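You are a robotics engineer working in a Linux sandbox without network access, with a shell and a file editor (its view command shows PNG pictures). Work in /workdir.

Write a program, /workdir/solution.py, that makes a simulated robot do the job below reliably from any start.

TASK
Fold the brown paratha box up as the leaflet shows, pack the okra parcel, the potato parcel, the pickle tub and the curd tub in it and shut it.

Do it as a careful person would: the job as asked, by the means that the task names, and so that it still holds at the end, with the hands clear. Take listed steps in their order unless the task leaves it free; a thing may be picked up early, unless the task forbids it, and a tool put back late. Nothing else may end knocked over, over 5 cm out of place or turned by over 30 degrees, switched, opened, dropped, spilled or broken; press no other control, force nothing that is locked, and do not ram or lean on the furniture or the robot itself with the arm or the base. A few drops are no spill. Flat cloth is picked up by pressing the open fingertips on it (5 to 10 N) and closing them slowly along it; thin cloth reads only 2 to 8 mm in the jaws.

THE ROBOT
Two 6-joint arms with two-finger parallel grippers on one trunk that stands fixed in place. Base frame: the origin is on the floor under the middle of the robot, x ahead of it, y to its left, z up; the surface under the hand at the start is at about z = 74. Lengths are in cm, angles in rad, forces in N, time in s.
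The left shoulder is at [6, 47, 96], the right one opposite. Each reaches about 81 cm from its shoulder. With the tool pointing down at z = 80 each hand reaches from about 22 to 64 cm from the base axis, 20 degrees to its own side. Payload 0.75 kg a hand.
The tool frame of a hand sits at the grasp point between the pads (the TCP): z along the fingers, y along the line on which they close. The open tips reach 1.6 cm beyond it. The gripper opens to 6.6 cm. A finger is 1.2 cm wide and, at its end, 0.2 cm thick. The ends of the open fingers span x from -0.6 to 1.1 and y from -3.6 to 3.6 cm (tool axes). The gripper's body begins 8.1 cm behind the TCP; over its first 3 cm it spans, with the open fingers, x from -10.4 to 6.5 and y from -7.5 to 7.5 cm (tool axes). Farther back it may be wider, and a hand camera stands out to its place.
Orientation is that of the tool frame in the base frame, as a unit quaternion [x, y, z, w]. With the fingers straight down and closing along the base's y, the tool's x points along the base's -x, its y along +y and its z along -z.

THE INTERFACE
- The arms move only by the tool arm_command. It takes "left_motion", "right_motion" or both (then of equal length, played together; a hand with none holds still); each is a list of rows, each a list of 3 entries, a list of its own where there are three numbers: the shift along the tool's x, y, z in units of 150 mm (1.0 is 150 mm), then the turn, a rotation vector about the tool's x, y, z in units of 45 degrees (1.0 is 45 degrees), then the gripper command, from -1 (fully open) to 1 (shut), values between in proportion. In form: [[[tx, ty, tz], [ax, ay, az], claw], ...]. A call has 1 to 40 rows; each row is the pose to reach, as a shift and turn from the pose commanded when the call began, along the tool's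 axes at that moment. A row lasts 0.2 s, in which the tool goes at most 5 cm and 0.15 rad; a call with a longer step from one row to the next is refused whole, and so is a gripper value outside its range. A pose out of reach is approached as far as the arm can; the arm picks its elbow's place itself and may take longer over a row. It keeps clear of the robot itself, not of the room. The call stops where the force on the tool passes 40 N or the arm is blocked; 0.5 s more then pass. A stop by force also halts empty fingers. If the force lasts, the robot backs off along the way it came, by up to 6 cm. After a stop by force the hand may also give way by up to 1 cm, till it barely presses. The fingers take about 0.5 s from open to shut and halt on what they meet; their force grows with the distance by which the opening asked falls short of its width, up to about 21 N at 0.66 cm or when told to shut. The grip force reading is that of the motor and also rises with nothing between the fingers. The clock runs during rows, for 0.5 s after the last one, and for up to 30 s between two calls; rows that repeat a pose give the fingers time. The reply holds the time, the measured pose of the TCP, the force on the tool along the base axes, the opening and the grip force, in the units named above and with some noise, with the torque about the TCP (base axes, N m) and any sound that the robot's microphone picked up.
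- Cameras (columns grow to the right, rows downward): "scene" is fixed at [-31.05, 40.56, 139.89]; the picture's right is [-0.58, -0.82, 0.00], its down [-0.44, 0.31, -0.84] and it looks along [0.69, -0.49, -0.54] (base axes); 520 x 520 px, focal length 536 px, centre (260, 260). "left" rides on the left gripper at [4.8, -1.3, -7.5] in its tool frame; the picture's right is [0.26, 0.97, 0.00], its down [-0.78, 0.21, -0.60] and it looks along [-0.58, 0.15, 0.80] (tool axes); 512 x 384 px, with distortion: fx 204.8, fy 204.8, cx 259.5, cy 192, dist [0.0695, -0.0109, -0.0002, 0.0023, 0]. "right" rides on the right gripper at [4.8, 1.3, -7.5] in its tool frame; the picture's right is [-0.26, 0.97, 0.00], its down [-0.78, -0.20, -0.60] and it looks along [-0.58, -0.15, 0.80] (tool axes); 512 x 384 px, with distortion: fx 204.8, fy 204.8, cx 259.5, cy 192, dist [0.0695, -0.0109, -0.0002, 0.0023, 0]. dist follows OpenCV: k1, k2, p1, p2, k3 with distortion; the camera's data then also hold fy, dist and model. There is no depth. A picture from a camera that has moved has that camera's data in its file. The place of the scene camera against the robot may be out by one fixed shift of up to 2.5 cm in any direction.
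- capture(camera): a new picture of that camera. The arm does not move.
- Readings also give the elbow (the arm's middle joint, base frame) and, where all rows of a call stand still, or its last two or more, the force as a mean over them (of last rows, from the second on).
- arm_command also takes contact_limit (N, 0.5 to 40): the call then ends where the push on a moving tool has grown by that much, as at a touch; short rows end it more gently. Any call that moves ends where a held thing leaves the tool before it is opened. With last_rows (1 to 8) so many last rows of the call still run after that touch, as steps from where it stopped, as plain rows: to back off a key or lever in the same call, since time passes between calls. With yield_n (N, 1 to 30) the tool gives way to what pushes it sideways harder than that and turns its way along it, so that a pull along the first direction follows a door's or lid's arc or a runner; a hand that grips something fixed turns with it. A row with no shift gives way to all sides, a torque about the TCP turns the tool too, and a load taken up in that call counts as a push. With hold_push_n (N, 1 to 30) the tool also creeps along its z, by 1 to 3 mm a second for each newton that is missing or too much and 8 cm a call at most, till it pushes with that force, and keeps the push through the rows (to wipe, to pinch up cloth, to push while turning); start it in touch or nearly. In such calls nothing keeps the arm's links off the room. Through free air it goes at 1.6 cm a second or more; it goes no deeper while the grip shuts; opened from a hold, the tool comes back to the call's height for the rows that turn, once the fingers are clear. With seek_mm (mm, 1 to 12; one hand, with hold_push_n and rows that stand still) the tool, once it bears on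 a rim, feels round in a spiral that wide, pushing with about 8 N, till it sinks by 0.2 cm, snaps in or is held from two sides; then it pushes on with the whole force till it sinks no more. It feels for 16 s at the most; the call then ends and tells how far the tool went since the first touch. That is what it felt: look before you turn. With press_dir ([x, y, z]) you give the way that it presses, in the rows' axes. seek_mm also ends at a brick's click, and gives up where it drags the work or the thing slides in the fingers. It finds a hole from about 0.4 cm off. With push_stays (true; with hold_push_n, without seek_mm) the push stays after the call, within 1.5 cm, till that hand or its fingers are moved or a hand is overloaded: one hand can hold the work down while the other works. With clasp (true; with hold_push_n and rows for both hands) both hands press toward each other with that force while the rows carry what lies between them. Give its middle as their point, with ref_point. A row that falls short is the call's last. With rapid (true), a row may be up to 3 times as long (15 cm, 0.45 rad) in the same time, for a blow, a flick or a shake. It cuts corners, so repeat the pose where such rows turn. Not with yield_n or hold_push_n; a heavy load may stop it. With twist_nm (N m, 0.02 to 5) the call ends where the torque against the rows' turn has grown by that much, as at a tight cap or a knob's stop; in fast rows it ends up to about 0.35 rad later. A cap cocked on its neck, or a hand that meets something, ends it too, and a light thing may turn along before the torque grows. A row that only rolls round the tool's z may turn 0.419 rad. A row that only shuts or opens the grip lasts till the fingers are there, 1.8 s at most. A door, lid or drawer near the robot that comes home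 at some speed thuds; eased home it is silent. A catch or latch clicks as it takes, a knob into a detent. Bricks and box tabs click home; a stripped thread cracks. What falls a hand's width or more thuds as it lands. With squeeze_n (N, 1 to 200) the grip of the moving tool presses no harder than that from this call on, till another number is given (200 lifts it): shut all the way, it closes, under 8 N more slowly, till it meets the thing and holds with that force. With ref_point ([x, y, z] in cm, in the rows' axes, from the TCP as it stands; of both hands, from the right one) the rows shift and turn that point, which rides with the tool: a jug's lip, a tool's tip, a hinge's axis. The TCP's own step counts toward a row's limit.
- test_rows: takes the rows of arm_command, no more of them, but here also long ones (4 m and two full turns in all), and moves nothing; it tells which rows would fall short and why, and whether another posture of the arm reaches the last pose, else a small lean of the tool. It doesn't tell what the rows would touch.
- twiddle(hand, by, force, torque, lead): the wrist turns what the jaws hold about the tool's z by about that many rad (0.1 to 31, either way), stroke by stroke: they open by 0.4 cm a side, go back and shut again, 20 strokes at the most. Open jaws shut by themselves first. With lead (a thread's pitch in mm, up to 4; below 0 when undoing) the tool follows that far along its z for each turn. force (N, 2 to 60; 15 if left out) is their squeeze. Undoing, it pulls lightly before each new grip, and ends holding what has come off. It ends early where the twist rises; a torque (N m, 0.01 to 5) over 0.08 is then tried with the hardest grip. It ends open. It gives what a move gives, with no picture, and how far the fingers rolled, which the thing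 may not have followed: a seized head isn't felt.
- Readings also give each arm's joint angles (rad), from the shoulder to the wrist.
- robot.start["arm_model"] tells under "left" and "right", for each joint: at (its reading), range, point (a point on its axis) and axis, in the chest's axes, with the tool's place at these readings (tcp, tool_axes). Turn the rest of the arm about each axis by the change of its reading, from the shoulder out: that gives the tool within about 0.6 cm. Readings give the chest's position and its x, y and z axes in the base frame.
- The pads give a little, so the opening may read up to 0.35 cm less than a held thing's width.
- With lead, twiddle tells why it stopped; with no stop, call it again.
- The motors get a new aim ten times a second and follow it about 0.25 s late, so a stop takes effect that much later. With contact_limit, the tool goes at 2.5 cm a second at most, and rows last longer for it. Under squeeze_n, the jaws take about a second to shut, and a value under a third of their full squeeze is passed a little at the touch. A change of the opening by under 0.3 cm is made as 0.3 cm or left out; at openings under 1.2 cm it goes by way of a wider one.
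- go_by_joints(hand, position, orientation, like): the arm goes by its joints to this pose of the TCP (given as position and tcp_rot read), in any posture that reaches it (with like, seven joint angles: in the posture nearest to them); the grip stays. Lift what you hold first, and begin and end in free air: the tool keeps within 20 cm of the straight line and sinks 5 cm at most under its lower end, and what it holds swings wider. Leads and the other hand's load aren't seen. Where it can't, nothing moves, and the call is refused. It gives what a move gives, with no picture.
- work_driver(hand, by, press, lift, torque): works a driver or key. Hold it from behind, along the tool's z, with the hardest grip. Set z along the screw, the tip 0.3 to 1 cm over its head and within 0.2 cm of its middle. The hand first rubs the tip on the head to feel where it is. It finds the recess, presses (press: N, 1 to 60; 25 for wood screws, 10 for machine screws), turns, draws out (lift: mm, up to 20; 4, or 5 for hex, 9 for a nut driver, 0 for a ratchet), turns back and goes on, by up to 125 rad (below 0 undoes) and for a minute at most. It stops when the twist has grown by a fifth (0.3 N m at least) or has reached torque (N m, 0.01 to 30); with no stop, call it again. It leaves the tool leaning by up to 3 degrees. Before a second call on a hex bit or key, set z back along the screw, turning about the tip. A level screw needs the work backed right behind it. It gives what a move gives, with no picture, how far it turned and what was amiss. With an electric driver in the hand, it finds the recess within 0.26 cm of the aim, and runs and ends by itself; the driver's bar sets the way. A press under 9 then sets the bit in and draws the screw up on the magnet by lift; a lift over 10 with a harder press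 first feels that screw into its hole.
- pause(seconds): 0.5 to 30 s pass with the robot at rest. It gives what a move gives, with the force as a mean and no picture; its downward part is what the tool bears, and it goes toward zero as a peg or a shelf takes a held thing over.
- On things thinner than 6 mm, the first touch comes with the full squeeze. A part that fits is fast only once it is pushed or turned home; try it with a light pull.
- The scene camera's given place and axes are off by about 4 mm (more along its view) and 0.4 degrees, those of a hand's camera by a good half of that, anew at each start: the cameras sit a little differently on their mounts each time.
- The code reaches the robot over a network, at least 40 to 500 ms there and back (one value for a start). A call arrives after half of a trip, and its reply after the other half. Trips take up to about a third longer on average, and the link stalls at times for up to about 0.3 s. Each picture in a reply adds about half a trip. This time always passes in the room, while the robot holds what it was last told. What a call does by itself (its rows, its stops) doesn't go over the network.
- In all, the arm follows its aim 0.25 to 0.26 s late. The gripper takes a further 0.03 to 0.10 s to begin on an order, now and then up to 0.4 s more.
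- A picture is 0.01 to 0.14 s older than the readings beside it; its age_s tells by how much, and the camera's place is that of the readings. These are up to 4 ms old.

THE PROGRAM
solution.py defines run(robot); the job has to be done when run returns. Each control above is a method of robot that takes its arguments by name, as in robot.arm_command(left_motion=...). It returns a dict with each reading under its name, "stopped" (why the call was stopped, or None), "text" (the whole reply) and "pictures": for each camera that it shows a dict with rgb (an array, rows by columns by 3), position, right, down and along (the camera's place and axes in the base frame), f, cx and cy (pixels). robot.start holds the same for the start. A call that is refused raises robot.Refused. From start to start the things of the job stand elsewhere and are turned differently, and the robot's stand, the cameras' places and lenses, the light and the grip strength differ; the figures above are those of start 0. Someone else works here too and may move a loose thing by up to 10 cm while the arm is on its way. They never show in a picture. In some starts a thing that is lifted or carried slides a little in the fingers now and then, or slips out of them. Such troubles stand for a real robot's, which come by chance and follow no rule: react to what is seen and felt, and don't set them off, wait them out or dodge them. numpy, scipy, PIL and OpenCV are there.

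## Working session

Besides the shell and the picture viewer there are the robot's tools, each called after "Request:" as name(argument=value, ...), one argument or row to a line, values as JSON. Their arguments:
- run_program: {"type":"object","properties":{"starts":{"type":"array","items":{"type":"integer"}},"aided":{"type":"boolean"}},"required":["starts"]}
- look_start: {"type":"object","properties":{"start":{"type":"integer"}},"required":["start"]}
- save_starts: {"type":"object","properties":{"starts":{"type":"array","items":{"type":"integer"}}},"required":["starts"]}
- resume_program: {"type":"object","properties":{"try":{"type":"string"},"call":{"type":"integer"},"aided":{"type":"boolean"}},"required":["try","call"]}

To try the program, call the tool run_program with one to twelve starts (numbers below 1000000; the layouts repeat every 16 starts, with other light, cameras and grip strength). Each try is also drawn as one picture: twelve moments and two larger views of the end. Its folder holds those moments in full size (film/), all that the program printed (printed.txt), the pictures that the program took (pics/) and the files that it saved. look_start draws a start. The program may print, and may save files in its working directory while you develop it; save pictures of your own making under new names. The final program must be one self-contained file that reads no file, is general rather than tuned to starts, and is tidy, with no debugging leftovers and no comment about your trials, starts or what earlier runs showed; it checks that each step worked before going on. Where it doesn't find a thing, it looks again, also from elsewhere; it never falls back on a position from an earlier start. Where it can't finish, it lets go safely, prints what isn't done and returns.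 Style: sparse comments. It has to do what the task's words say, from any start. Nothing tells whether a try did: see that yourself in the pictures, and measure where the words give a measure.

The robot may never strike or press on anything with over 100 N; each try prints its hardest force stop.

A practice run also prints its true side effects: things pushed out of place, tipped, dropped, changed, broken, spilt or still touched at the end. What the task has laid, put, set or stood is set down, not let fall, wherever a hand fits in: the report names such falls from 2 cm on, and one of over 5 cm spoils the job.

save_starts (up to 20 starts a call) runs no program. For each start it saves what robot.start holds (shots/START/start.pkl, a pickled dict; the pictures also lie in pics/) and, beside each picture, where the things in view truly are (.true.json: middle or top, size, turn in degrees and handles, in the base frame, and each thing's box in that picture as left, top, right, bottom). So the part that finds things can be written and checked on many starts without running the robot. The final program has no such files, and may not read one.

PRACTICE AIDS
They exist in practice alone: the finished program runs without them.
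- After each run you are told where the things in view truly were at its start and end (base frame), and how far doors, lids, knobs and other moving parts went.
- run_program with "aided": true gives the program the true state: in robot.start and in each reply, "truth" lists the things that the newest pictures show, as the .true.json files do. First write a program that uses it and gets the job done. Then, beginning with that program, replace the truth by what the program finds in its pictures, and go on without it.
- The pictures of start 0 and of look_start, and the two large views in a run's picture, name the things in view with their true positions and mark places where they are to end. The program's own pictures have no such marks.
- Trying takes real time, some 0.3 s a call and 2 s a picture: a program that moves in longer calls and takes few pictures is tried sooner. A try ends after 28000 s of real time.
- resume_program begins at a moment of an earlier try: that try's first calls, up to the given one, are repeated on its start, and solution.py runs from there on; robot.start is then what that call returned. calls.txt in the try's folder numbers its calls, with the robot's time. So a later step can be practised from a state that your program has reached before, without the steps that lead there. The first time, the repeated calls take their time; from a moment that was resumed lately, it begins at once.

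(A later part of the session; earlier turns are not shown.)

View /workdir/v/m.png

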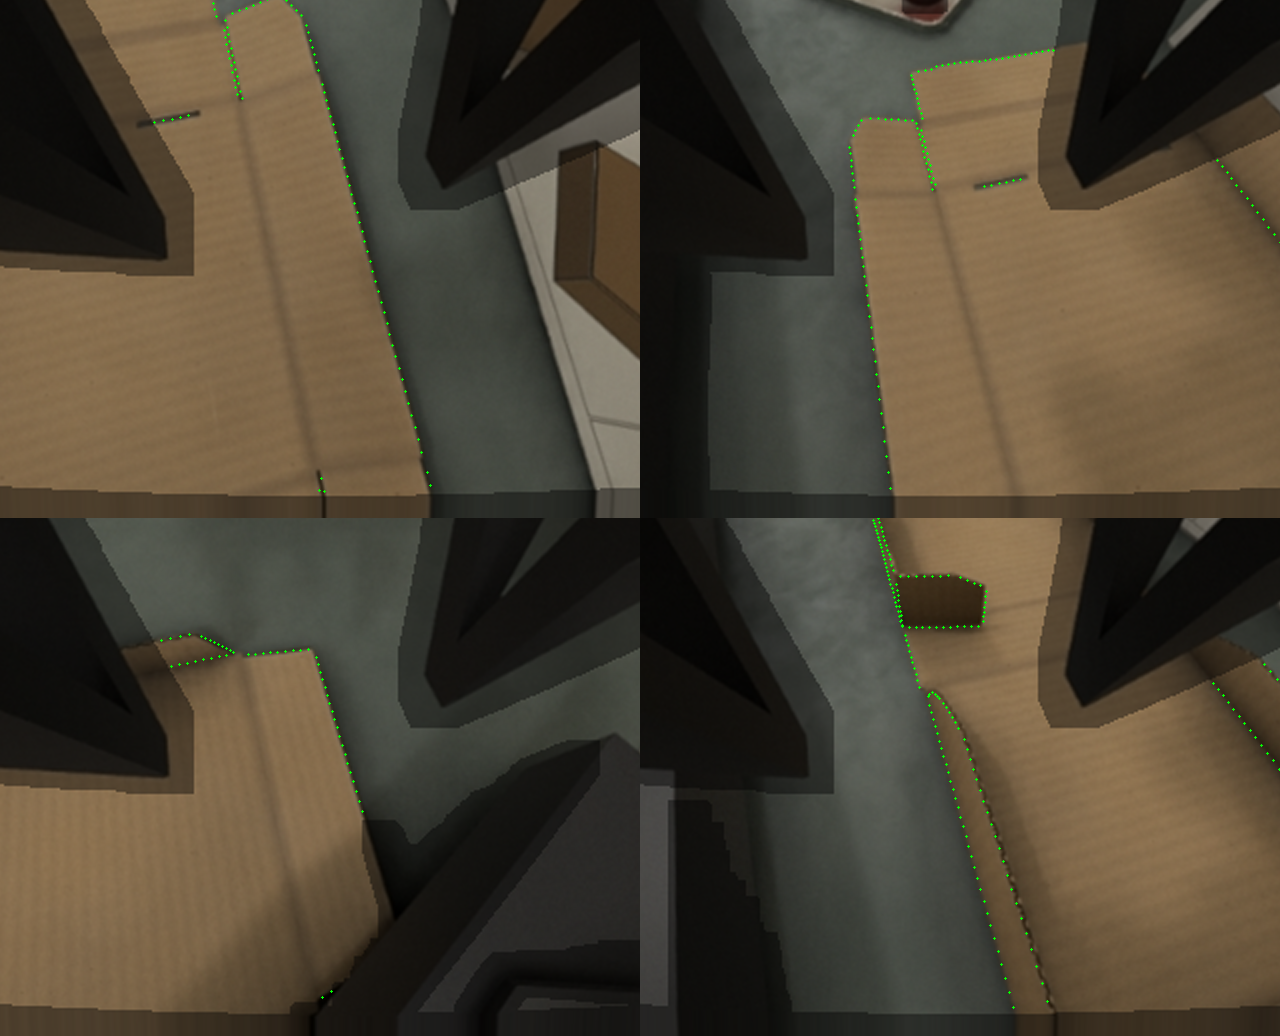

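```bash
cd /workdir/src; python3 lg.py 64 1 44 80 ls | cut -c1-110; python3 lg.py 64 1 558 612 llw | cut -c1-110
```

```text
44 r5 44.3,-26.4,2.1 e0.4,0.0,0.1 F-2,-1,3 g6.59/0 | [32.5, -30.1, 74.1] 6 | 0.0,0.0 None 
45 r1 43.6,-26.5,2.0 e-0.2,-0.1,-0.1 F2,2,-2 g6.59/0 | [32.5, -30.1, 74.1] 6 | 0.0,0.0 None 
46 r1 43.7,-26.5,1.8 e-0.1,-0.0,-0.3 F4,3,-3 g6.59/0 | [32.5, -30.1, 74.1] 6 | 0.0,0.0 None 
47 r1 43.8,-26.6,1.9 e-0.1,-0.1,-0.2 F2,2,-3 g6.59/0 | [32.5, -30.1, 74.1] 6 | 0.0,0.0 None 
48 r2 43.9,-26.4,1.5 e0.1,0.1,-0.1 F-4,-2,1 g6.59/0 | [32.5, -30.1, 74.1] 6 | 0.0,0.0 None 
49 r2 43.9,-26.4,1.4 e0.1,0.1,-0.2 F-1,-1,9 g6.56/0 | [32.5, -30.1, 74.1] 6 | 0.0,0.0 None 
50 r1 43.9,-26.4,1.4 e0.1,0.1,-0.2 F3,3,15 g6.56/0 | [32.5, -30.1, 74.1] 6 | 0.0,0.0 None 
51 r3 43.7,-26.4,1.4 e0.0,0.1,-0.2 F7,4,12 g6.21/7 | [32.5, -30.1, 74.1] 6 | 0.0,0.0 None 
TAKE 51 left side rest 0 inside 1.1 depth 0.19 skew 20
52 r4 11.3,2.6,1.8 e-0.2,0.1,-0.2 F9,4,17 g6.18/9  | 32.4,-30.2 6 ls=10
53 r4 10.8,2.6,2.3 e-0.3,0.1,-0.2 F9,2,21 g6.11/8  | 32.4,-30.2 6 ls=23
54 r4 10.3,2.6,2.7 e-0.3,0.1,-0.2 F4,1,24 g5.98/9  | 32.4,-30.2 6 ls=35
55 r4 9.8,2.6,3.0 e-0.3,0.1,-0.1 F8,2,17 g5.7/8  | 32.3,-30.2 6 ls=47
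56 r4 9.4,2.7,2.9 e-0.3,0.1,-0.4 F0,-0,4 g5.18/0 STOP4:held | 32.1,-30.3 6 ls=22
57 r1 9.1,2.6,2.6 e-0.6,0.0,-0.7 F9,2,23 g4.54/0  | 32.1,-30.3 6 ls=22
BEND 57 to 60
58 r6 9.9,2.7,3.9 e-0.2,0.0,-0.1 F-2,0,-3 g6.56/0  | 31.8,-30.2 5 2 ls=22
59 r13 12.2,2.4,9.2 e-0.3,-0.0,-0.3 F-0,0,-3 g6.53/0  | 31.8,-30.2 6 ls=22
60 r1 12.2,2.4,10.8 e-0.4,-0.1,-0.2 F1,0,-3 g6.53/0  | 31.8,-30.2 6 ls=22
61 r2 10.7,2.3,15.1 e-0.4,-0.2,-0.4 F4,4,-2 g6.53/0  | 31.8,-30.2 6 ls=22
SEE 62 r share 1.00 [ 31.64 -30.32] 6 err [-0.16 -0.12] -0.1 ls=27/22
PLAN 62 fold the left side here (20, 2) slack 2.0 room 5.1
63 r5 11.5,2.3,2.3 e-0.2,-0.0,0.0 F-1,-1,2 g6.53/0  | 31.8,-30.2 6 ls=22
64 r3 11.1,2.2,1.8 e-0.2,0.0,-0.2 F4,3,-3 g6.56/0  | 31.1,-30.3 7 ls=21
65 r1 11.2,2.3,2.2 e-0.1,0.0,0.1 F0,1,-3 g6.53/0  | 31.1,-30.4 7 ls=21
66 r2 11.2,2.4,2.0 e0.0,0.1,0.3 F-0,0,1 g6.53/0  | 31.1,-30.4 7 ls=21
67 r2 11.0,2.3,1.5 e-0.2,0.1,-0.1 F1,0,4 g6.53/0  | 31.1,-30.4 7 ls=21
TAKE 67 left side rest 27 inside 2.1 depth 2.33 skew 20
68 r4 10.8,2.2,1.9 e-0.2,-0.0,-0.2 F10,4,16 g6.27/9  | 30.9,-30.4 7 ls=30
69 r4 10.4,2.2,2.3 e-0.1,-0.0,-0.2 F8,1,18 g6.05/7  | 30.9,-30.4 7 ls=41
70 r4 10.1,2.2,2.5 e0.0,-0.0,-0.2 F8,1,21 g5.7/7  | 30.9,-30.4 7 ls=51
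71 r4 9.8,2.3,2.7 e0.2,0.0,-0.2 F9,0,18 g5.38/7  | 30.8,-30.4 7 ls=60
72 r4 9.7,2.2,2.8 e0.3,-0.1,-0.2 F10,2,24 g4.86/8  | 30.5,-30.5 7 ls=67
73 r4 9.9,2.3,2.8 e0.4,-0.2,-0.1 F5,-0,28 g4.51/12  | 29.9,-30.7 7 ls=69
74 r4 9.8,2.2,3.0 e0.7,-0.3,0.4 F2,-1,36 g4.03/20  | 29.9,-30.7 7 ls=72
75 r4 9.8,2.2,3.3 e1.0,-0.2,1.1 F-1,0,3 g4.0/1 STOP1:force | 29.9,-30.6 7 ls=70
BEND 75 to 111
76 r7 10.5,2.3,3.5 e-0.1,-0.0,-0.5 F-1,-1,-3 g6.5/0  | 29.9,-30.6 7 ls=36
77 r13 13.0,2.2,8.8 e-0.3,-0.1,-0.6 F1,0,-3 g6.5/0  | 29.9,-30.7 7 ls=35
78 r1 13.0,2.2,10.3 e-0.3,-0.2,-0.7 F1,0,-3 g6.5/0  | 29.9,-30.7 7 ls=35
79 r2 12.2,2.2,14.8 e-0.3,-0.2,-0.6 F2,1,-2 g6.5/0  | 29.9,-30.7 7 ls=35
SEE 80 r share 0.88 [ 29.88 -30.81] 7 err [-0.02 -0.11] 0.4 ls=39/35
PLAN 80 fold the left side here (20, 2) slack 2.0 room 5.4
558 r5 9.3,-24.3,1.7 e-1.2,-0.0,-0.4 F-3,-2,7 g6.43/0  | 38.1,-18.5 -26 
559 r1 10.1,-24.4,1.8 e-0.3,-0.2,-0.3 F-3,-3,0 g6.46/0  | 38.2,-18.6 -26 
560 r1 10.5,-24.3,2.1 e0.0,-0.1,0.0 F-3,-2,1 g6.46/0  | 38.2,-18.6 -26 
561 r2 10.1,-24.4,1.6 e0.2,0.0,0.1 F-3,-1,9 g6.43/0  | 38.2,-18.6 -25 
562 r2 10.2,-24.4,1.6 e0.2,0.0,0.1 F-3,-1,17 g6.43/0  | 38.2,-18.6 -25 
563 r1 10.1,-24.4,1.6 e0.2,0.0,0.0 F1,0,19 g6.46/0  | 38.2,-18.6 -25 
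564 r1 10.1,-24.4,1.6 e0.2,0.0,0.0 F2,-0,19 g6.46/0  | 38.2,-18.6 -25 
565 r1 10.1,-24.4,1.6 e0.2,0.0,-0.0 F3,1,12 g6.46/0  | 38.2,-18.6 -25 
566 r3 10.3,-24.5,1.6 e0.4,0.0,-0.0 F8,2,11 g5.79/2  | 38.2,-18.5 -25 
TAKE 566 left lid wing rest 0 inside 1.3 depth -0.04 skew 20
567 r4 9.9,-24.4,1.9 e-0.3,0.1,-0.2 F6,3,16 g5.06/0  | 38.1,-18.5 -25 
568 r4 9.5,-24.3,2.2 e-0.3,0.1,-0.2 F1,1,21 g5.06/0  | 38.1,-18.5 -25 
569 r4 8.8,-24.4,2.5 e-0.4,0.2,-0.3 F1,2,15 g4.64/0  | 38.2,-18.5 -25 
570 r4 8.3,-24.3,2.7 e-0.4,0.2,-0.3 F-2,-1,25 g4.58/0  | 38.2,-18.5 -25 
571 r4 7.8,-24.3,2.7 e-0.3,0.2,-0.4 F-2,-0,21 g4.54/0  | 38.2,-18.5 -25 
BEND 571 to 60
572 r6 8.3,-24.3,4.7 e0.7,-0.2,0.7 F-1,0,-4 g6.53/0  | 39.7,-19.3 -27 3
573 r13 10.1,-24.9,9.5 e-0.1,-0.3,-0.0 F-0,1,-2 g6.53/0  | 39.8,-18.8 -27 
574 r1 10.1,-24.9,11.0 e-0.1,-0.3,0.0 F1,-0,-2 g6.53/0  | 39.8,-18.8 -27 
575 r2 8.6,-25.0,15.5 e-0.2,-0.4,0.0 F1,-0,-3 g6.53/0  | 39.8,-18.8 -27 
SEE 576 r share 1.00 [ 39.89 -19. ] -28 err [ 0.09 -0.2 ] -1.0 lfe=72/90 llw=3/0 rfe=82/90
PLAN 576 fold the left lid wing here (10, 2) slack 1.5 room 1.3
577 r5 10.3,-24.6,2.0 e-0.3,0.0,-0.1 F1,2,1 g6.53/0  | 39.8,-18.8 -27 
578 r1 10.6,-24.8,2.1 e-0.0,-0.1,-0.0 F-4,-3,0 g6.53/0  | 39.8,-18.8 -27 
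579 r1 10.7,-24.5,2.1 e0.1,0.2,-0.0 F-1,-1,-1 g6.53/0  | 39.8,-18.8 -27 
580 r1 10.8,-24.5,2.1 e0.2,0.2,-0.0 F2,1,-2 g6.53/0  | 39.8,-18.8 -27 
581 r2 10.5,-24.6,1.5 e-0.0,0.0,-0.1 F0,-0,6 g6.53/0  | 39.8,-18.8 -27 
582 r2 10.5,-24.6,1.5 e-0.0,0.0,-0.1 F-0,0,18 g6.5/0  | 39.8,-18.8 -27 
583 r1 10.5,-24.6,1.5 e-0.0,0.0,-0.1 F3,2,18 g6.5/0  | 39.8,-18.8 -27 
584 r1 10.5,-24.6,1.5 e-0.0,0.0,-0.1 F3,1,16 g6.5/0  | 39.8,-18.8 -27 
585 r1 10.5,-24.6,1.5 e-0.0,0.0,-0.1 F3,2,15 g6.5/0  | 39.8,-18.8 -27 
586 r3 10.4,-24.6,1.5 e-0.0,0.1,-0.1 F5,2,15 g6.21/6  | 39.8,-18.8 -27 
TAKE 586 left lid wing rest 0 inside 1.7 depth 0.07 skew 10
587 r4 10.1,-24.6,1.9 e-0.1,0.1,-0.1 F8,3,16 g6.18/8  | 39.8,-18.8 -27 llw=11
588 r4 9.4,-24.6,2.3 e-0.4,0.1,-0.2 F-1,1,23 g5.47/0  | 39.8,-18.8 -27 
589 r4 8.8,-24.4,2.5 e-0.5,0.1,-0.2 F0,-0,18 g5.06/0  | 39.8,-18.9 -27 
590 r4 8.3,-24.4,2.7 e-0.5,0.2,-0.3 F-3,-2,30 g4.96/0  | 39.8,-18.9 -27 
591 r4 7.8,-24.4,2.9 e-0.4,0.2,-0.3 F-2,-2,27 g4.9/0  | 39.8,-18.9 -27 
592 r2 7.4,-24.3,2.7 e-0.5,0.2,-0.5 F0,-1,19 g4.42/0  | 39.8,-18.9 -27 
BEND 592 to 66
593 r6 8.1,-24.4,4.4 e0.6,0.4,0.4 F-1,-3,-5 g6.56/0  | 40.1,-18.8 -26 4
594 r13 9.9,-25.4,9.5 e-0.0,-0.4,-0.1 F-0,-0,-3 g6.56/0  | 40.2,-18.8 -26 
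595 r1 9.9,-25.5,10.9 e-0.0,-0.4,-0.1 F-0,-0,-3 g6.56/0  | 40.2,-18.8 -26 
596 r2 9.1,-25.6,15.6 e-0.1,-0.6,0.0 F0,-0,-4 g6.56/0  | 40.2,-18.8 -26 
SEE 597 r share 0.98 [ 40.25 -19. ] -26 err [ 0.05 -0.2 ] -0.3 l=-5/0 lfe=74/90 llw=2/0 rfe=82/90
PLAN 597 fold the left lid wing here (20, 0) slack 2.0 room 1.1
598 r5 11.2,-26.1,2.3 e0.4,0.2,0.2 F-3,-2,2 g6.56/0  | 40.2,-18.8 -26 
599 r1 10.7,-26.2,2.0 e-0.1,0.1,-0.1 F1,1,2 g6.56/0  | 40.2,-18.8 -26 
600 r1 10.8,-26.4,2.0 e-0.0,-0.1,-0.1 F-1,-0,-2 g6.56/0  | 40.2,-18.8 -26 
601 r2 10.8,-26.3,1.5 e0.0,-0.1,-0.1 F-2,-1,8 g6.53/0  | 40.2,-18.8 -26 
602 r2 10.8,-26.3,1.5 e0.1,-0.1,-0.1 F-1,1,13 g6.53/0  | 40.2,-18.8 -26 
603 r1 10.8,-26.3,1.4 e0.1,-0.0,-0.1 F1,1,20 g6.53/0  | 40.2,-18.8 -26 
604 r1 10.8,-26.3,1.4 e0.1,-0.0,-0.1 F5,3,17 g6.5/0  | 40.2,-18.8 -26 
605 r3 10.6,-26.3,1.5 e-0.0,-0.0,-0.1 F5,3,17 g6.14/6  | 40.2,-18.8 -26 
TAKE 605 left lid wing rest 0 inside 1.7 depth 0.12 skew 20
606 r4 10.4,-26.3,1.8 e-0.1,0.0,-0.1 F9,3,18 g6.11/9  | 40.2,-18.8 -26 llw=11
607 r4 10.0,-26.3,2.3 e-0.1,0.0,-0.1 F4,1,25 g5.98/9  | 40.2,-18.8 -26 llw=25
608 r4 9.6,-26.3,2.7 e-0.1,-0.0,-0.1 F4,1,19 g5.63/8  | 40.2,-18.8 -26 llw=36
609 r4 9.3,-26.2,2.8 e0.2,0.0,-0.1 F6,2,21 g5.12/7  | 40.2,-18.8 -26 llw=46
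610 r4 9.0,-26.3,2.9 e0.4,0.0,-0.3 F6,0,17 g4.8/5  | 40.2,-18.8 -26 llw=55
611 r2 8.9,-26.3,2.7 e0.4,-0.0,-0.4 F6,0,16 g4.64/5  | 40.1,-18.7 -26 llw=55
BEND 611 to 66
612 r6 9.3,-26.4,4.5 e0.7,0.2,0.6 F-1,-1,-4 g6.56/0  | 40.6,-18.8 -25 3 llw=25
```

```bash
cd /workdir/src; f(){ python3 lg.py 64 1 $1 $2 $3 | sed -e 's/^\([0-9]*\) r[0-9]* [^ ]* /\1 /' | cut -c1-90; }; f 86 98 ls; f 140 153 rs; f 162 176 rs; f 621 633 llw; f 643 652 llw;  f 700 709 lf; f 761 775 rlw
```

```text
86 e-0.3,-0.0,-0.2 F1,1,7 g6.46/0  | 29.1,-31.0 8 ls=31
TAKE 86 left side rest 39 inside 2.7 depth 3.29 skew 20
87 e-0.2,-0.0,-0.2 F10,3,14 g6.05/0  | 29.1,-31.0 8 ls=44
88 e-0.2,0.0,-0.2 F8,2,18 g5.63/0  | 29.0,-31.0 8 ls=56
89 e-0.2,0.0,-0.2 F5,2,20 g5.18/0  | 29.0,-31.0 8 ls=68
90 e-0.3,0.1,-0.2 F4,-1,24 g4.48/0  | 29.0,-31.0 8 ls=83
91 e-0.2,0.0,-0.2 F6,1,21 g4.0/0  | 29.0,-31.0 8 ls=93
92 e-0.3,0.0,-0.3 F0,1,31 g3.01/0  | 29.0,-31.0 8 ls=109
93 e-0.3,0.0,-0.3 F3,-1,28 g2.46/0  | 29.0,-31.0 8 ls=119
94 e-0.4,-0.0,-0.4 F3,1,25 g1.57/0  | 29.0,-31.0 8 ls=136
95 e-0.3,-0.0,-0.3 F4,-2,27 g1.28/1  | 29.0,-31.0 8 ls=142
96 e-0.2,-0.0,-0.2 F3,0,27 g1.15/7  | 29.0,-31.0 8 ls=146
BEND 96 to 156
97 e0.2,0.1,0.2 F-1,-0,-4 g6.56/0  | 29.1,-30.6 7 3 ls=81
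98 e-0.2,-0.1,0.1 F1,-0,-3 g6.56/0  | 29.1,-30.6 7 ls=81
140 e0.2,0.1,-0.1 F-1,-0,12 g6.53/0  | 40.7,-30.7 -6 rs=19
TAKE 140 right side rest 27 inside 2.0 depth 2.29 skew 0
141 e0.1,0.1,-0.1 F-4,-1,23 g6.37/8  | 40.7,-30.7 -6 rs=29
142 e0.1,0.0,-0.1 F-2,0,24 g6.18/7  | 40.7,-30.7 -6 rs=41
143 e-0.1,0.0,-0.1 F-6,-1,26 g5.76/6  | 40.7,-30.7 -6 rs=52
144 e-0.2,0.0,-0.1 F-6,-3,28 g5.44/7  | 40.7,-30.7 -6 rs=62
145 e-0.6,-0.0,-0.1 F-0,-1,4 g4.67/3 STOP4:held | 41.2,-30.8 -6 rs=65
146 e-0.6,-0.0,-0.2 F-8,-3,26 g4.64/2  | 41.5,-30.9 -6 rs=60
147 e-0.7,-0.1,-0.3 F-8,-2,24 g4.19/0  | 41.5,-30.9 -6 rs=30
148 e-0.8,-0.1,-0.2 F-7,1,27 g3.52/0  | 41.4,-30.9 -6 rs=30
149 e-0.7,-0.1,-0.4 F-5,2,24 g2.18/0  | 41.4,-30.9 -6 rs=30
150 e-0.9,-0.2,-0.3 F-6,-2,27 g1.28/0  | 41.4,-30.9 -6 rs=30
151 e-0.9,-0.2,-0.3 F-4,-0,26 g1.06/0  | 41.4,-30.9 -6 rs=30
152 e-0.9,-0.2,-0.3 F-6,-1,30 g0.77/0  | 41.4,-30.9 -6 rs=30
BEND 152 to 159
153 e-0.0,0.2,-0.2 F4,2,-4 g6.56/0  | 41.3,-30.6 -6 1 rs=30
162 e-0.0,0.2,-0.1 F-2,-3,16 g6.5/0  | 41.5,-30.7 -6 rs=29
TAKE 162 right side rest 35 inside 2.2 depth 2.88 skew 0
163 e0.1,0.1,-0.1 F-2,0,24 g5.82/2  | 41.5,-30.7 -6 rs=45
164 e0.2,0.1,-0.2 F-3,-1,23 g5.47/0  | 41.5,-30.7 -6 rs=58
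165 e0.2,0.1,-0.2 F-3,-2,25 g5.06/0  | 41.5,-30.7 -6 rs=71
166 e0.2,0.1,-0.2 F-4,-2,25 g4.54/0  | 41.5,-30.7 -6 rs=84
167 e0.2,0.0,-0.2 F-3,0,24 g4.06/0  | 41.5,-30.7 -6 rs=96
168 e0.2,-0.0,-0.3 F-4,1,24 g3.62/0  | 41.5,-30.7 -6 rs=107
169 e0.0,-0.1,-0.4 F-7,-2,25 g2.62/0  | 41.3,-30.8 -6 rs=121
170 e-0.0,-0.2,-0.4 F-7,-1,28 g1.57/0  | 41.2,-30.8 -6 rs=133
171 e-0.1,-0.1,-0.3 F-6,-2,28 g1.15/0  | 41.2,-30.8 -6 rs=142
172 e-0.2,-0.1,-0.3 F2,1,-1 g0.8/33 STOP4:held | 41.2,-30.8 -6 rs=153
173 e-0.2,-0.1,-0.2 F-2,2,25 g0.96/13  | 41.2,-30.8 -6 rs=149
174 e-0.1,-0.1,-0.3 F2,1,2 g0.77/17 STOP1:held | 41.2,-30.8 -6 rs=155
175 e-0.2,-0.1,-0.3 F-3,0,25 g0.86/8  | 41.2,-30.8 -6 rs=152
BEND 175 to 158
176 e-0.2,0.4,-0.1 F5,3,-5 g6.56/0  | 41.0,-30.2 -5 1 rs=88
621 e-0.1,0.2,-0.1 F1,1,14 g6.53/0  | 40.2,-18.6 -25 llw=25
TAKE 621 left lid wing rest 24 inside 2.4 depth 1.81 skew 20
622 e-0.0,0.2,-0.1 F9,3,16 g6.21/6  | 40.2,-18.6 -25 llw=36
623 e0.0,0.3,-0.1 F6,2,18 g5.89/4  | 40.2,-18.6 -25 llw=48
624 e0.0,0.3,-0.1 F2,-0,23 g5.54/3  | 40.2,-18.6 -25 llw=60
625 e0.0,0.3,-0.1 F4,1,19 g5.06/1  | 40.2,-18.6 -25 llw=73
626 e-0.0,0.3,-0.2 F1,-0,30 g4.54/0  | 40.2,-18.6 -25 llw=86
627 e0.2,0.3,-0.3 F4,-0,19 g4.1/0  | 40.2,-18.6 -25 llw=96
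628 e0.1,0.3,-0.4 F5,-2,20 g3.36/0  | 40.2,-18.7 -25 llw=109
629 e0.2,0.2,-0.4 F4,1,19 g2.46/0  | 40.2,-18.7 -25 llw=122
630 e0.3,0.2,-0.4 F5,0,22 g1.54/0  | 40.2,-18.7 -25 llw=134
631 e0.3,0.2,-0.3 F5,-3,36 g1.28/1  | 40.2,-18.7 -25 llw=141
632 e0.4,0.2,-0.2 F-2,-0,11 g1.09/6 STOP3:force | 40.2,-18.7 -25 llw=146
BEND 632 to 144
633 e-0.1,-0.1,-0.0 F-1,-1,-4 g6.5/0  | 40.9,-19.2 -27 1 llw=80
643 e-0.2,-0.0,-0.1 F2,-0,12 g5.09/0  | 40.7,-19.0 -27 llw=81
TAKE 643 left lid wing rest 80 inside 4.3 depth 4.46 skew 10
644 e-0.3,-0.0,-0.1 F8,4,13 g4.67/0  | 40.6,-19.0 -27 llw=100
645 e-0.4,0.0,-0.2 F5,2,9 g4.29/0  | 40.6,-19.0 -27 llw=114
646 e-0.4,0.0,-0.2 F-1,-1,27 g3.87/0  | 40.6,-19.0 -27 llw=124
647 e-0.4,0.1,-0.3 F2,0,21 g3.2/0  | 40.6,-19.0 -27 llw=137
648 e-0.4,0.1,-0.3 F3,-1,23 g2.46/0  | 40.6,-19.0 -27 llw=148
649 e-0.4,0.1,-0.4 F3,0,22 g1.73/0  | 40.6,-19.0 -27 llw=159
650 e-0.3,0.0,-0.3 F8,-0,25 g1.15/0  | 40.6,-19.0 -27 llw=167
651 e-0.2,-0.0,-0.2 F6,-0,22 g0.61/24  | 40.6,-19.1 -27 llw=172
BEND 651 to 173
652 e-0.0,-0.1,0.1 F-1,-0,-4 g6.53/0  | 40.9,-19.2 -28 3 llw=98
700 e0.0,0.0,-0.1 F0,-1,18 g6.46/0  | 40.3,-19.2 -9 lf=18
TAKE 700 lid flap rest 26 inside 2.4 depth 1.93 skew 0
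701 e-0.0,0.0,-0.1 F6,-4,13 g6.11/8  | 40.3,-19.2 -9 lf=28
702 e-0.1,0.0,-0.1 F-1,-4,25 g5.92/8  | 40.4,-19.1 -9 lf=39
703 e0.0,-0.1,-0.2 F-4,-7,28 g5.54/8  | 40.4,-19.1 -9 lf=49
704 e0.0,-0.3,-0.1 F-2,-4,28 g5.09/6  | 40.4,-19.1 -9 lf=58
705 e0.0,-0.5,-0.1 F-1,-6,27 g4.74/7  | 40.4,-19.1 -9 lf=67
706 e-0.2,-0.8,-0.2 F-1,-8,24 g3.97/5  | 40.6,-18.1 -9 lf=63
707 e-0.2,-1.0,0.0 F-1,-6,30 g3.87/15  | 40.6,-18.1 -9 lf=68
708 e-0.1,-1.1,0.7 F-2,4,12 g3.07/9 STOP3:force | 40.6,-18.1 -9 lf=74
BEND 708 to 110
709 e-0.1,-0.3,-0.3 F2,2,-4 g6.56/0  | 40.3,-18.5 -9 lf=36
761 e-0.2,-0.3,-0.1 F-1,-0,17 g6.46/0  | 40.4,-16.7 -7 rlw=27
TAKE 761 right lid wing rest 28 inside 2.2 depth 2.03 skew 10
762 e-0.0,-0.3,-0.1 F0,-4,18 g5.79/0  | 40.3,-16.7 -7 rlw=34
763 e0.0,-0.3,-0.1 F-2,-3,23 g5.5/6  | 40.3,-16.7 -7 rlw=46
764 e0.0,-0.3,-0.1 F-3,-3,24 g5.25/4  | 40.3,-16.7 -7 rlw=58
765 e-0.1,-0.3,-0.1 F-5,-1,26 g4.83/2  | 40.3,-16.7 -7 rlw=70
766 e-0.2,-0.3,-0.1 F-4,-1,27 g4.26/9  | 40.3,-16.7 -7 rlw=81
767 e-0.2,-0.3,-0.1 F-5,-0,28 g3.94/8  | 40.3,-16.7 -7 rlw=93
768 e0.0,-0.3,-0.3 F-4,-1,19 g3.01/0  | 40.3,-16.7 -7 rlw=112
769 e-0.2,-0.3,-0.4 F-6,-1,24 g2.08/0  | 40.0,-16.7 -7 rlw=125
770 e-0.3,-0.3,-0.3 F-6,0,25 g1.34/0  | 40.0,-16.7 -7 rlw=136
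771 e-0.3,-0.3,-0.3 F-4,1,27 g0.83/0  | 39.9,-16.7 -7 rlw=152
772 e-0.3,-0.3,-0.2 F-6,0,25 g0.7/5  | 39.9,-16.7 -7 rlw=156
773 e-0.4,-0.4,-0.1 F-6,-0,30 g0.67/28  | 39.9,-16.7 -7 rlw=157
774 e-0.5,-0.4,-0.1 F-6,-0,30 g0.67/29  | 39.9,-16.7 -7 rlw=157
BEND 774 to 175
775 e-0.5,0.2,0.1 F4,0,-4 g6.56/0  | 39.7,-16.4 -8 3 rlw=90
```

```bash
cd /workdir/src; f(){ python3 lg.py 64 1 $1 $2 $3 | cut -c1-105; }; f 322 376 fw,iw,wt | grep -v PLAN
```

```text
322 r1 -1.9,12.9,1.4 e-0.2,-0.0,-0.2 F1,3,15 g6.53/0  | 38.4,-36.3 8 iw=81 wt=1
323 r1 -1.9,12.9,1.4 e-0.2,-0.1,-0.2 F2,1,14 g6.53/0  | 38.4,-36.3 8 iw=81 wt=1
324 r1 -1.9,12.9,1.5 e-0.2,-0.0,-0.2 F3,2,12 g6.53/0  | 38.4,-36.3 8 iw=81 wt=1
325 r3 -1.9,12.8,1.5 e-0.2,0.1,-0.2 F5,4,10 g6.34/9  | 38.4,-36.3 8 iw=89 wt=3
TAKE 325 front wall rest 3 inside 0.7 depth 0.43 skew 0
326 r4 -1.9,12.4,2.0 e-0.2,-0.0,-0.1 F6,8,16 g6.3/10  | 38.4,-36.3 8 fw=11 iw=92 wt=3
327 r4 -1.9,12.0,2.5 e-0.2,-0.1,-0.1 F4,6,13 g6.08/9  | 38.4,-36.3 8 fw=23 iw=93 wt=3
328 r4 -1.9,11.9,2.8 e-0.3,-0.0,-0.2 F-1,3,24 g5.44/3  | 38.4,-36.7 8 fw=31 iw=93 wt=3
329 r4 -2.0,11.2,3.1 e-0.3,-0.0,-0.3 F-2,2,26 g5.44/10  | 38.5,-36.7 8 fw=42 iw=95 wt=5
330 r2 -2.0,10.9,3.2 e-0.3,-0.0,-0.3 F-2,3,25 g5.44/10  | 38.5,-36.7 8 fw=48 iw=96 wt=5
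BEND 330 to 57
331 r4 -1.9,11.0,3.3 e-0.3,-0.4,-0.7 F1,1,2 g5.66/0 STOP2:force | 38.5,-36.8 8 fw=31 iw=96 wt=3
BALK 331 [' File "solution.py", line 1012, in do', ' self.move(k.pose(-1, along, 0.3, lean, self.rig.gap(
332 r3 -2.0,11.3,3.6 e-0.0,0.3,0.3 F-0,-0,6 g6.4/0  | 38.5,-36.8 8 fw=18 iw=96 wt=2
333 r6 -2.1,9.1,11.4 e-0.5,0.1,-0.2 F0,0,-4 g6.46/0  | 38.5,-37.8 9 fw=20 iw=82 wt=2
334 r9 -1.6,12.8,15.3 e-0.3,0.0,-0.3 F1,-0,-5 g6.46/0  | 38.5,-37.8 9 fw=20 iw=82 wt=2
SEE 335 r share 0.98 [ 38.55 -37.54] 9 err [0.05 0.26] -0.4 fw=15/20 iw=91/82
336 r5 -1.7,13.1,2.2 e-0.3,-0.3,-0.1 F0,1,1 g6.46/0  | 38.5,-37.8 9 fw=20 iw=82 wt=2
337 r1 -1.4,13.4,2.3 e0.0,0.1,0.0 F-3,-3,1 g6.46/0  | 38.5,-37.8 9 fw=20 iw=82 wt=2
338 r3 -1.3,12.3,2.0 e0.2,0.1,-0.1 F2,1,-1 g6.46/0  | 38.5,-37.8 9 fw=20 iw=82 wt=2
339 r2 -1.3,12.3,1.6 e0.1,-0.0,-0.1 F-0,-0,5 g6.46/1  | 38.5,-37.8 9 fw=20 iw=82 wt=2
340 r2 -1.3,12.3,1.6 e0.1,-0.0,-0.2 F0,0,18 g6.46/0  | 38.5,-37.8 9 fw=20 iw=82 wt=2
TAKE 340 front wall rest 15 inside 1.0 depth 1.50 skew 0
341 r4 -1.4,11.8,2.0 e0.0,-0.1,-0.2 F4,7,19 g6.24/9  | 38.5,-37.8 9 fw=32 iw=82 wt=2
342 r4 -1.4,11.4,2.6 e0.1,-0.1,-0.1 F5,5,14 g5.86/7  | 38.5,-37.8 9 fw=44 iw=82 wt=2
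343 r4 -1.4,11.2,2.8 e-0.0,-0.1,-0.3 F-4,1,28 g5.44/6  | 38.5,-38.1 9 fw=53 iw=83 wt=2
344 r4 -1.4,10.6,3.0 e0.0,-0.1,-0.3 F-2,2,25 g5.28/8  | 38.5,-38.1 9 fw=65 iw=84 wt=2
BEND 344 to 63
345 r4 -1.3,11.4,3.9 e0.1,0.2,0.1 F1,-0,-4 g6.5/0  | 38.5,-38.2 9 fw=29 iw=83 wt=2
346 r11 -1.4,13.4,12.8 e0.0,0.1,0.2 F2,0,-3 g6.5/0  | 38.6,-38.2 9 fw=28 iw=82 wt=2
347 r1 -1.4,11.8,15.7 e0.1,0.2,0.2 F0,-1,-2 g6.5/0  | 38.6,-38.2 9 fw=28 iw=82 wt=2
SEE 348 r share 0.99 [ 38.54 -38.08] 9 err [-0.06 0.12] 0.3 fw=23/28 iw=90/82
349 r5 -1.5,13.1,2.5 e0.2,0.1,0.1 F1,1,2 g6.5/0  | 38.6,-38.2 9 fw=28 iw=82 wt=2
350 r1 -1.7,13.0,2.1 e-0.0,0.1,-0.2 F3,2,-2 g6.5/0  | 38.6,-38.2 9 fw=28 iw=82 wt=2
351 r1 -2.0,12.9,2.1 e-0.3,-0.1,-0.2 F3,2,-4 g6.5/0  | 38.6,-38.2 9 fw=28 iw=82 wt=2
352 r1 -1.5,13.0,2.4 e0.2,0.0,0.1 F0,1,-3 g6.5/0  | 38.6,-38.2 9 fw=28 iw=82 wt=2
353 r3 -1.4,11.8,2.4 e0.3,-0.0,0.2 F4,3,-3 g6.5/0  | 38.6,-38.2 9 fw=28 iw=82 wt=2
354 r1 -1.7,11.9,2.3 e-0.1,-0.0,0.2 F-0,0,1 g6.5/0  | 38.5,-38.3 9 fw=28 iw=82 wt=2
355 r2 -1.8,11.8,1.5 e-0.2,-0.1,-0.2 F1,1,4 g6.5/0  | 38.5,-38.3 9 fw=28 iw=82 wt=2
356 r2 -1.8,11.8,1.5 e-0.2,-0.1,-0.2 F3,2,15 g6.5/0  | 38.5,-38.3 9 fw=28 iw=82 wt=2
TAKE 356 front wall rest 23 inside 1.3 depth 2.32 skew 0
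357 r4 -1.7,11.0,1.9 e-0.2,-0.4,-0.2 F4,3,19 g5.5/0  | 38.5,-38.3 9 fw=51 iw=82 wt=1
358 r4 -1.7,10.6,2.3 e-0.2,-0.4,-0.2 F5,5,14 g5.47/0  | 38.5,-38.3 9 fw=60 iw=82 wt=1
359 r4 -1.7,9.9,2.6 e-0.1,-0.5,-0.3 F-0,1,26 g5.02/0  | 38.5,-38.3 9 fw=75 iw=77
360 r4 -1.8,9.5,2.5 e-0.1,-0.6,-0.6 F1,6,26 g4.0/0  | 38.6,-38.5 9 fw=91 iw=70 wt=-1
BEND 360 to 71
361 r8 -1.7,11.9,3.9 e-0.2,0.2,0.1 F1,0,-3 g6.56/0  | 38.7,-39.7 9 fw=43 iw=70
362 r11 -1.8,13.7,12.7 e-0.2,0.1,0.1 F-0,1,-2 g6.56/0  | 38.7,-39.7 9 fw=43 iw=70
363 r1 -1.8,13.7,13.4 e-0.3,0.1,0.2 F0,0,-3 g6.56/0  | 38.7,-39.7 9 fw=43 iw=70
364 r1 -1.7,12.7,15.7 e-0.2,0.1,0.1 F0,1,-2 g6.56/0  | 38.7,-39.7 9 fw=43 iw=70
SEE 365 r share 0.98 [ 38.69 -39.59] 9 err [-0.01 0.11] 0.5 fw=38/43 iw=77/70
366 r4 -1.7,12.3,2.6 e0.0,0.1,0.2 F0,0,2 g6.56/0  | 38.7,-39.7 9 fw=43 iw=70
367 r3 -1.7,11.2,2.2 e0.0,0.1,0.0 F1,1,0 g6.56/0  | 38.7,-39.7 9 fw=43 iw=70
368 r2 -1.8,11.1,1.6 e-0.2,-0.1,-0.1 F0,1,2 g6.56/0  | 38.7,-39.7 9 fw=43 iw=70
369 r2 -1.9,11.1,1.6 e-0.2,-0.1,-0.1 F3,1,12 g6.56/0  | 38.7,-39.7 9 fw=43 iw=70
TAKE 369 front wall rest 38 inside 2.0 depth 3.51 skew 0
370 r4 -1.8,10.5,1.9 e-0.1,-0.1,-0.2 F5,5,16 g5.98/0  | 38.7,-39.6 9 fw=54 iw=70
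371 r4 -1.8,10.0,2.3 e-0.1,-0.2,-0.1 F4,4,14 g5.6/0  | 38.7,-39.6 9 fw=66 iw=70
372 r4 -1.8,9.4,2.5 e-0.1,-0.2,-0.2 F-0,1,26 g5.15/0  | 38.7,-39.6 9 fw=78 iw=70
373 r4 -1.8,8.8,2.6 e-0.1,-0.3,-0.2 F-1,2,27 g4.67/0  | 38.7,-39.6 9 fw=90 iw=68
374 r2 -1.8,8.4,2.6 e-0.1,-0.4,-0.3 F-3,3,25 g4.22/0  | 38.7,-39.6 9 fw=98 iw=67 wt=2
BEND 374 to 92
375 r6 -1.8,10.5,3.9 e0.0,0.4,0.2 F2,0,-4 g6.5/0  | 38.9,-40.3 9 fw=50 iw=67 wt=1
376 r10 -1.9,12.2,12.8 e-0.1,0.3,0.1 F1,-0,-3 g6.5/0  | 38.9,-40.3 9 fw=50 iw=67 wt=1
```

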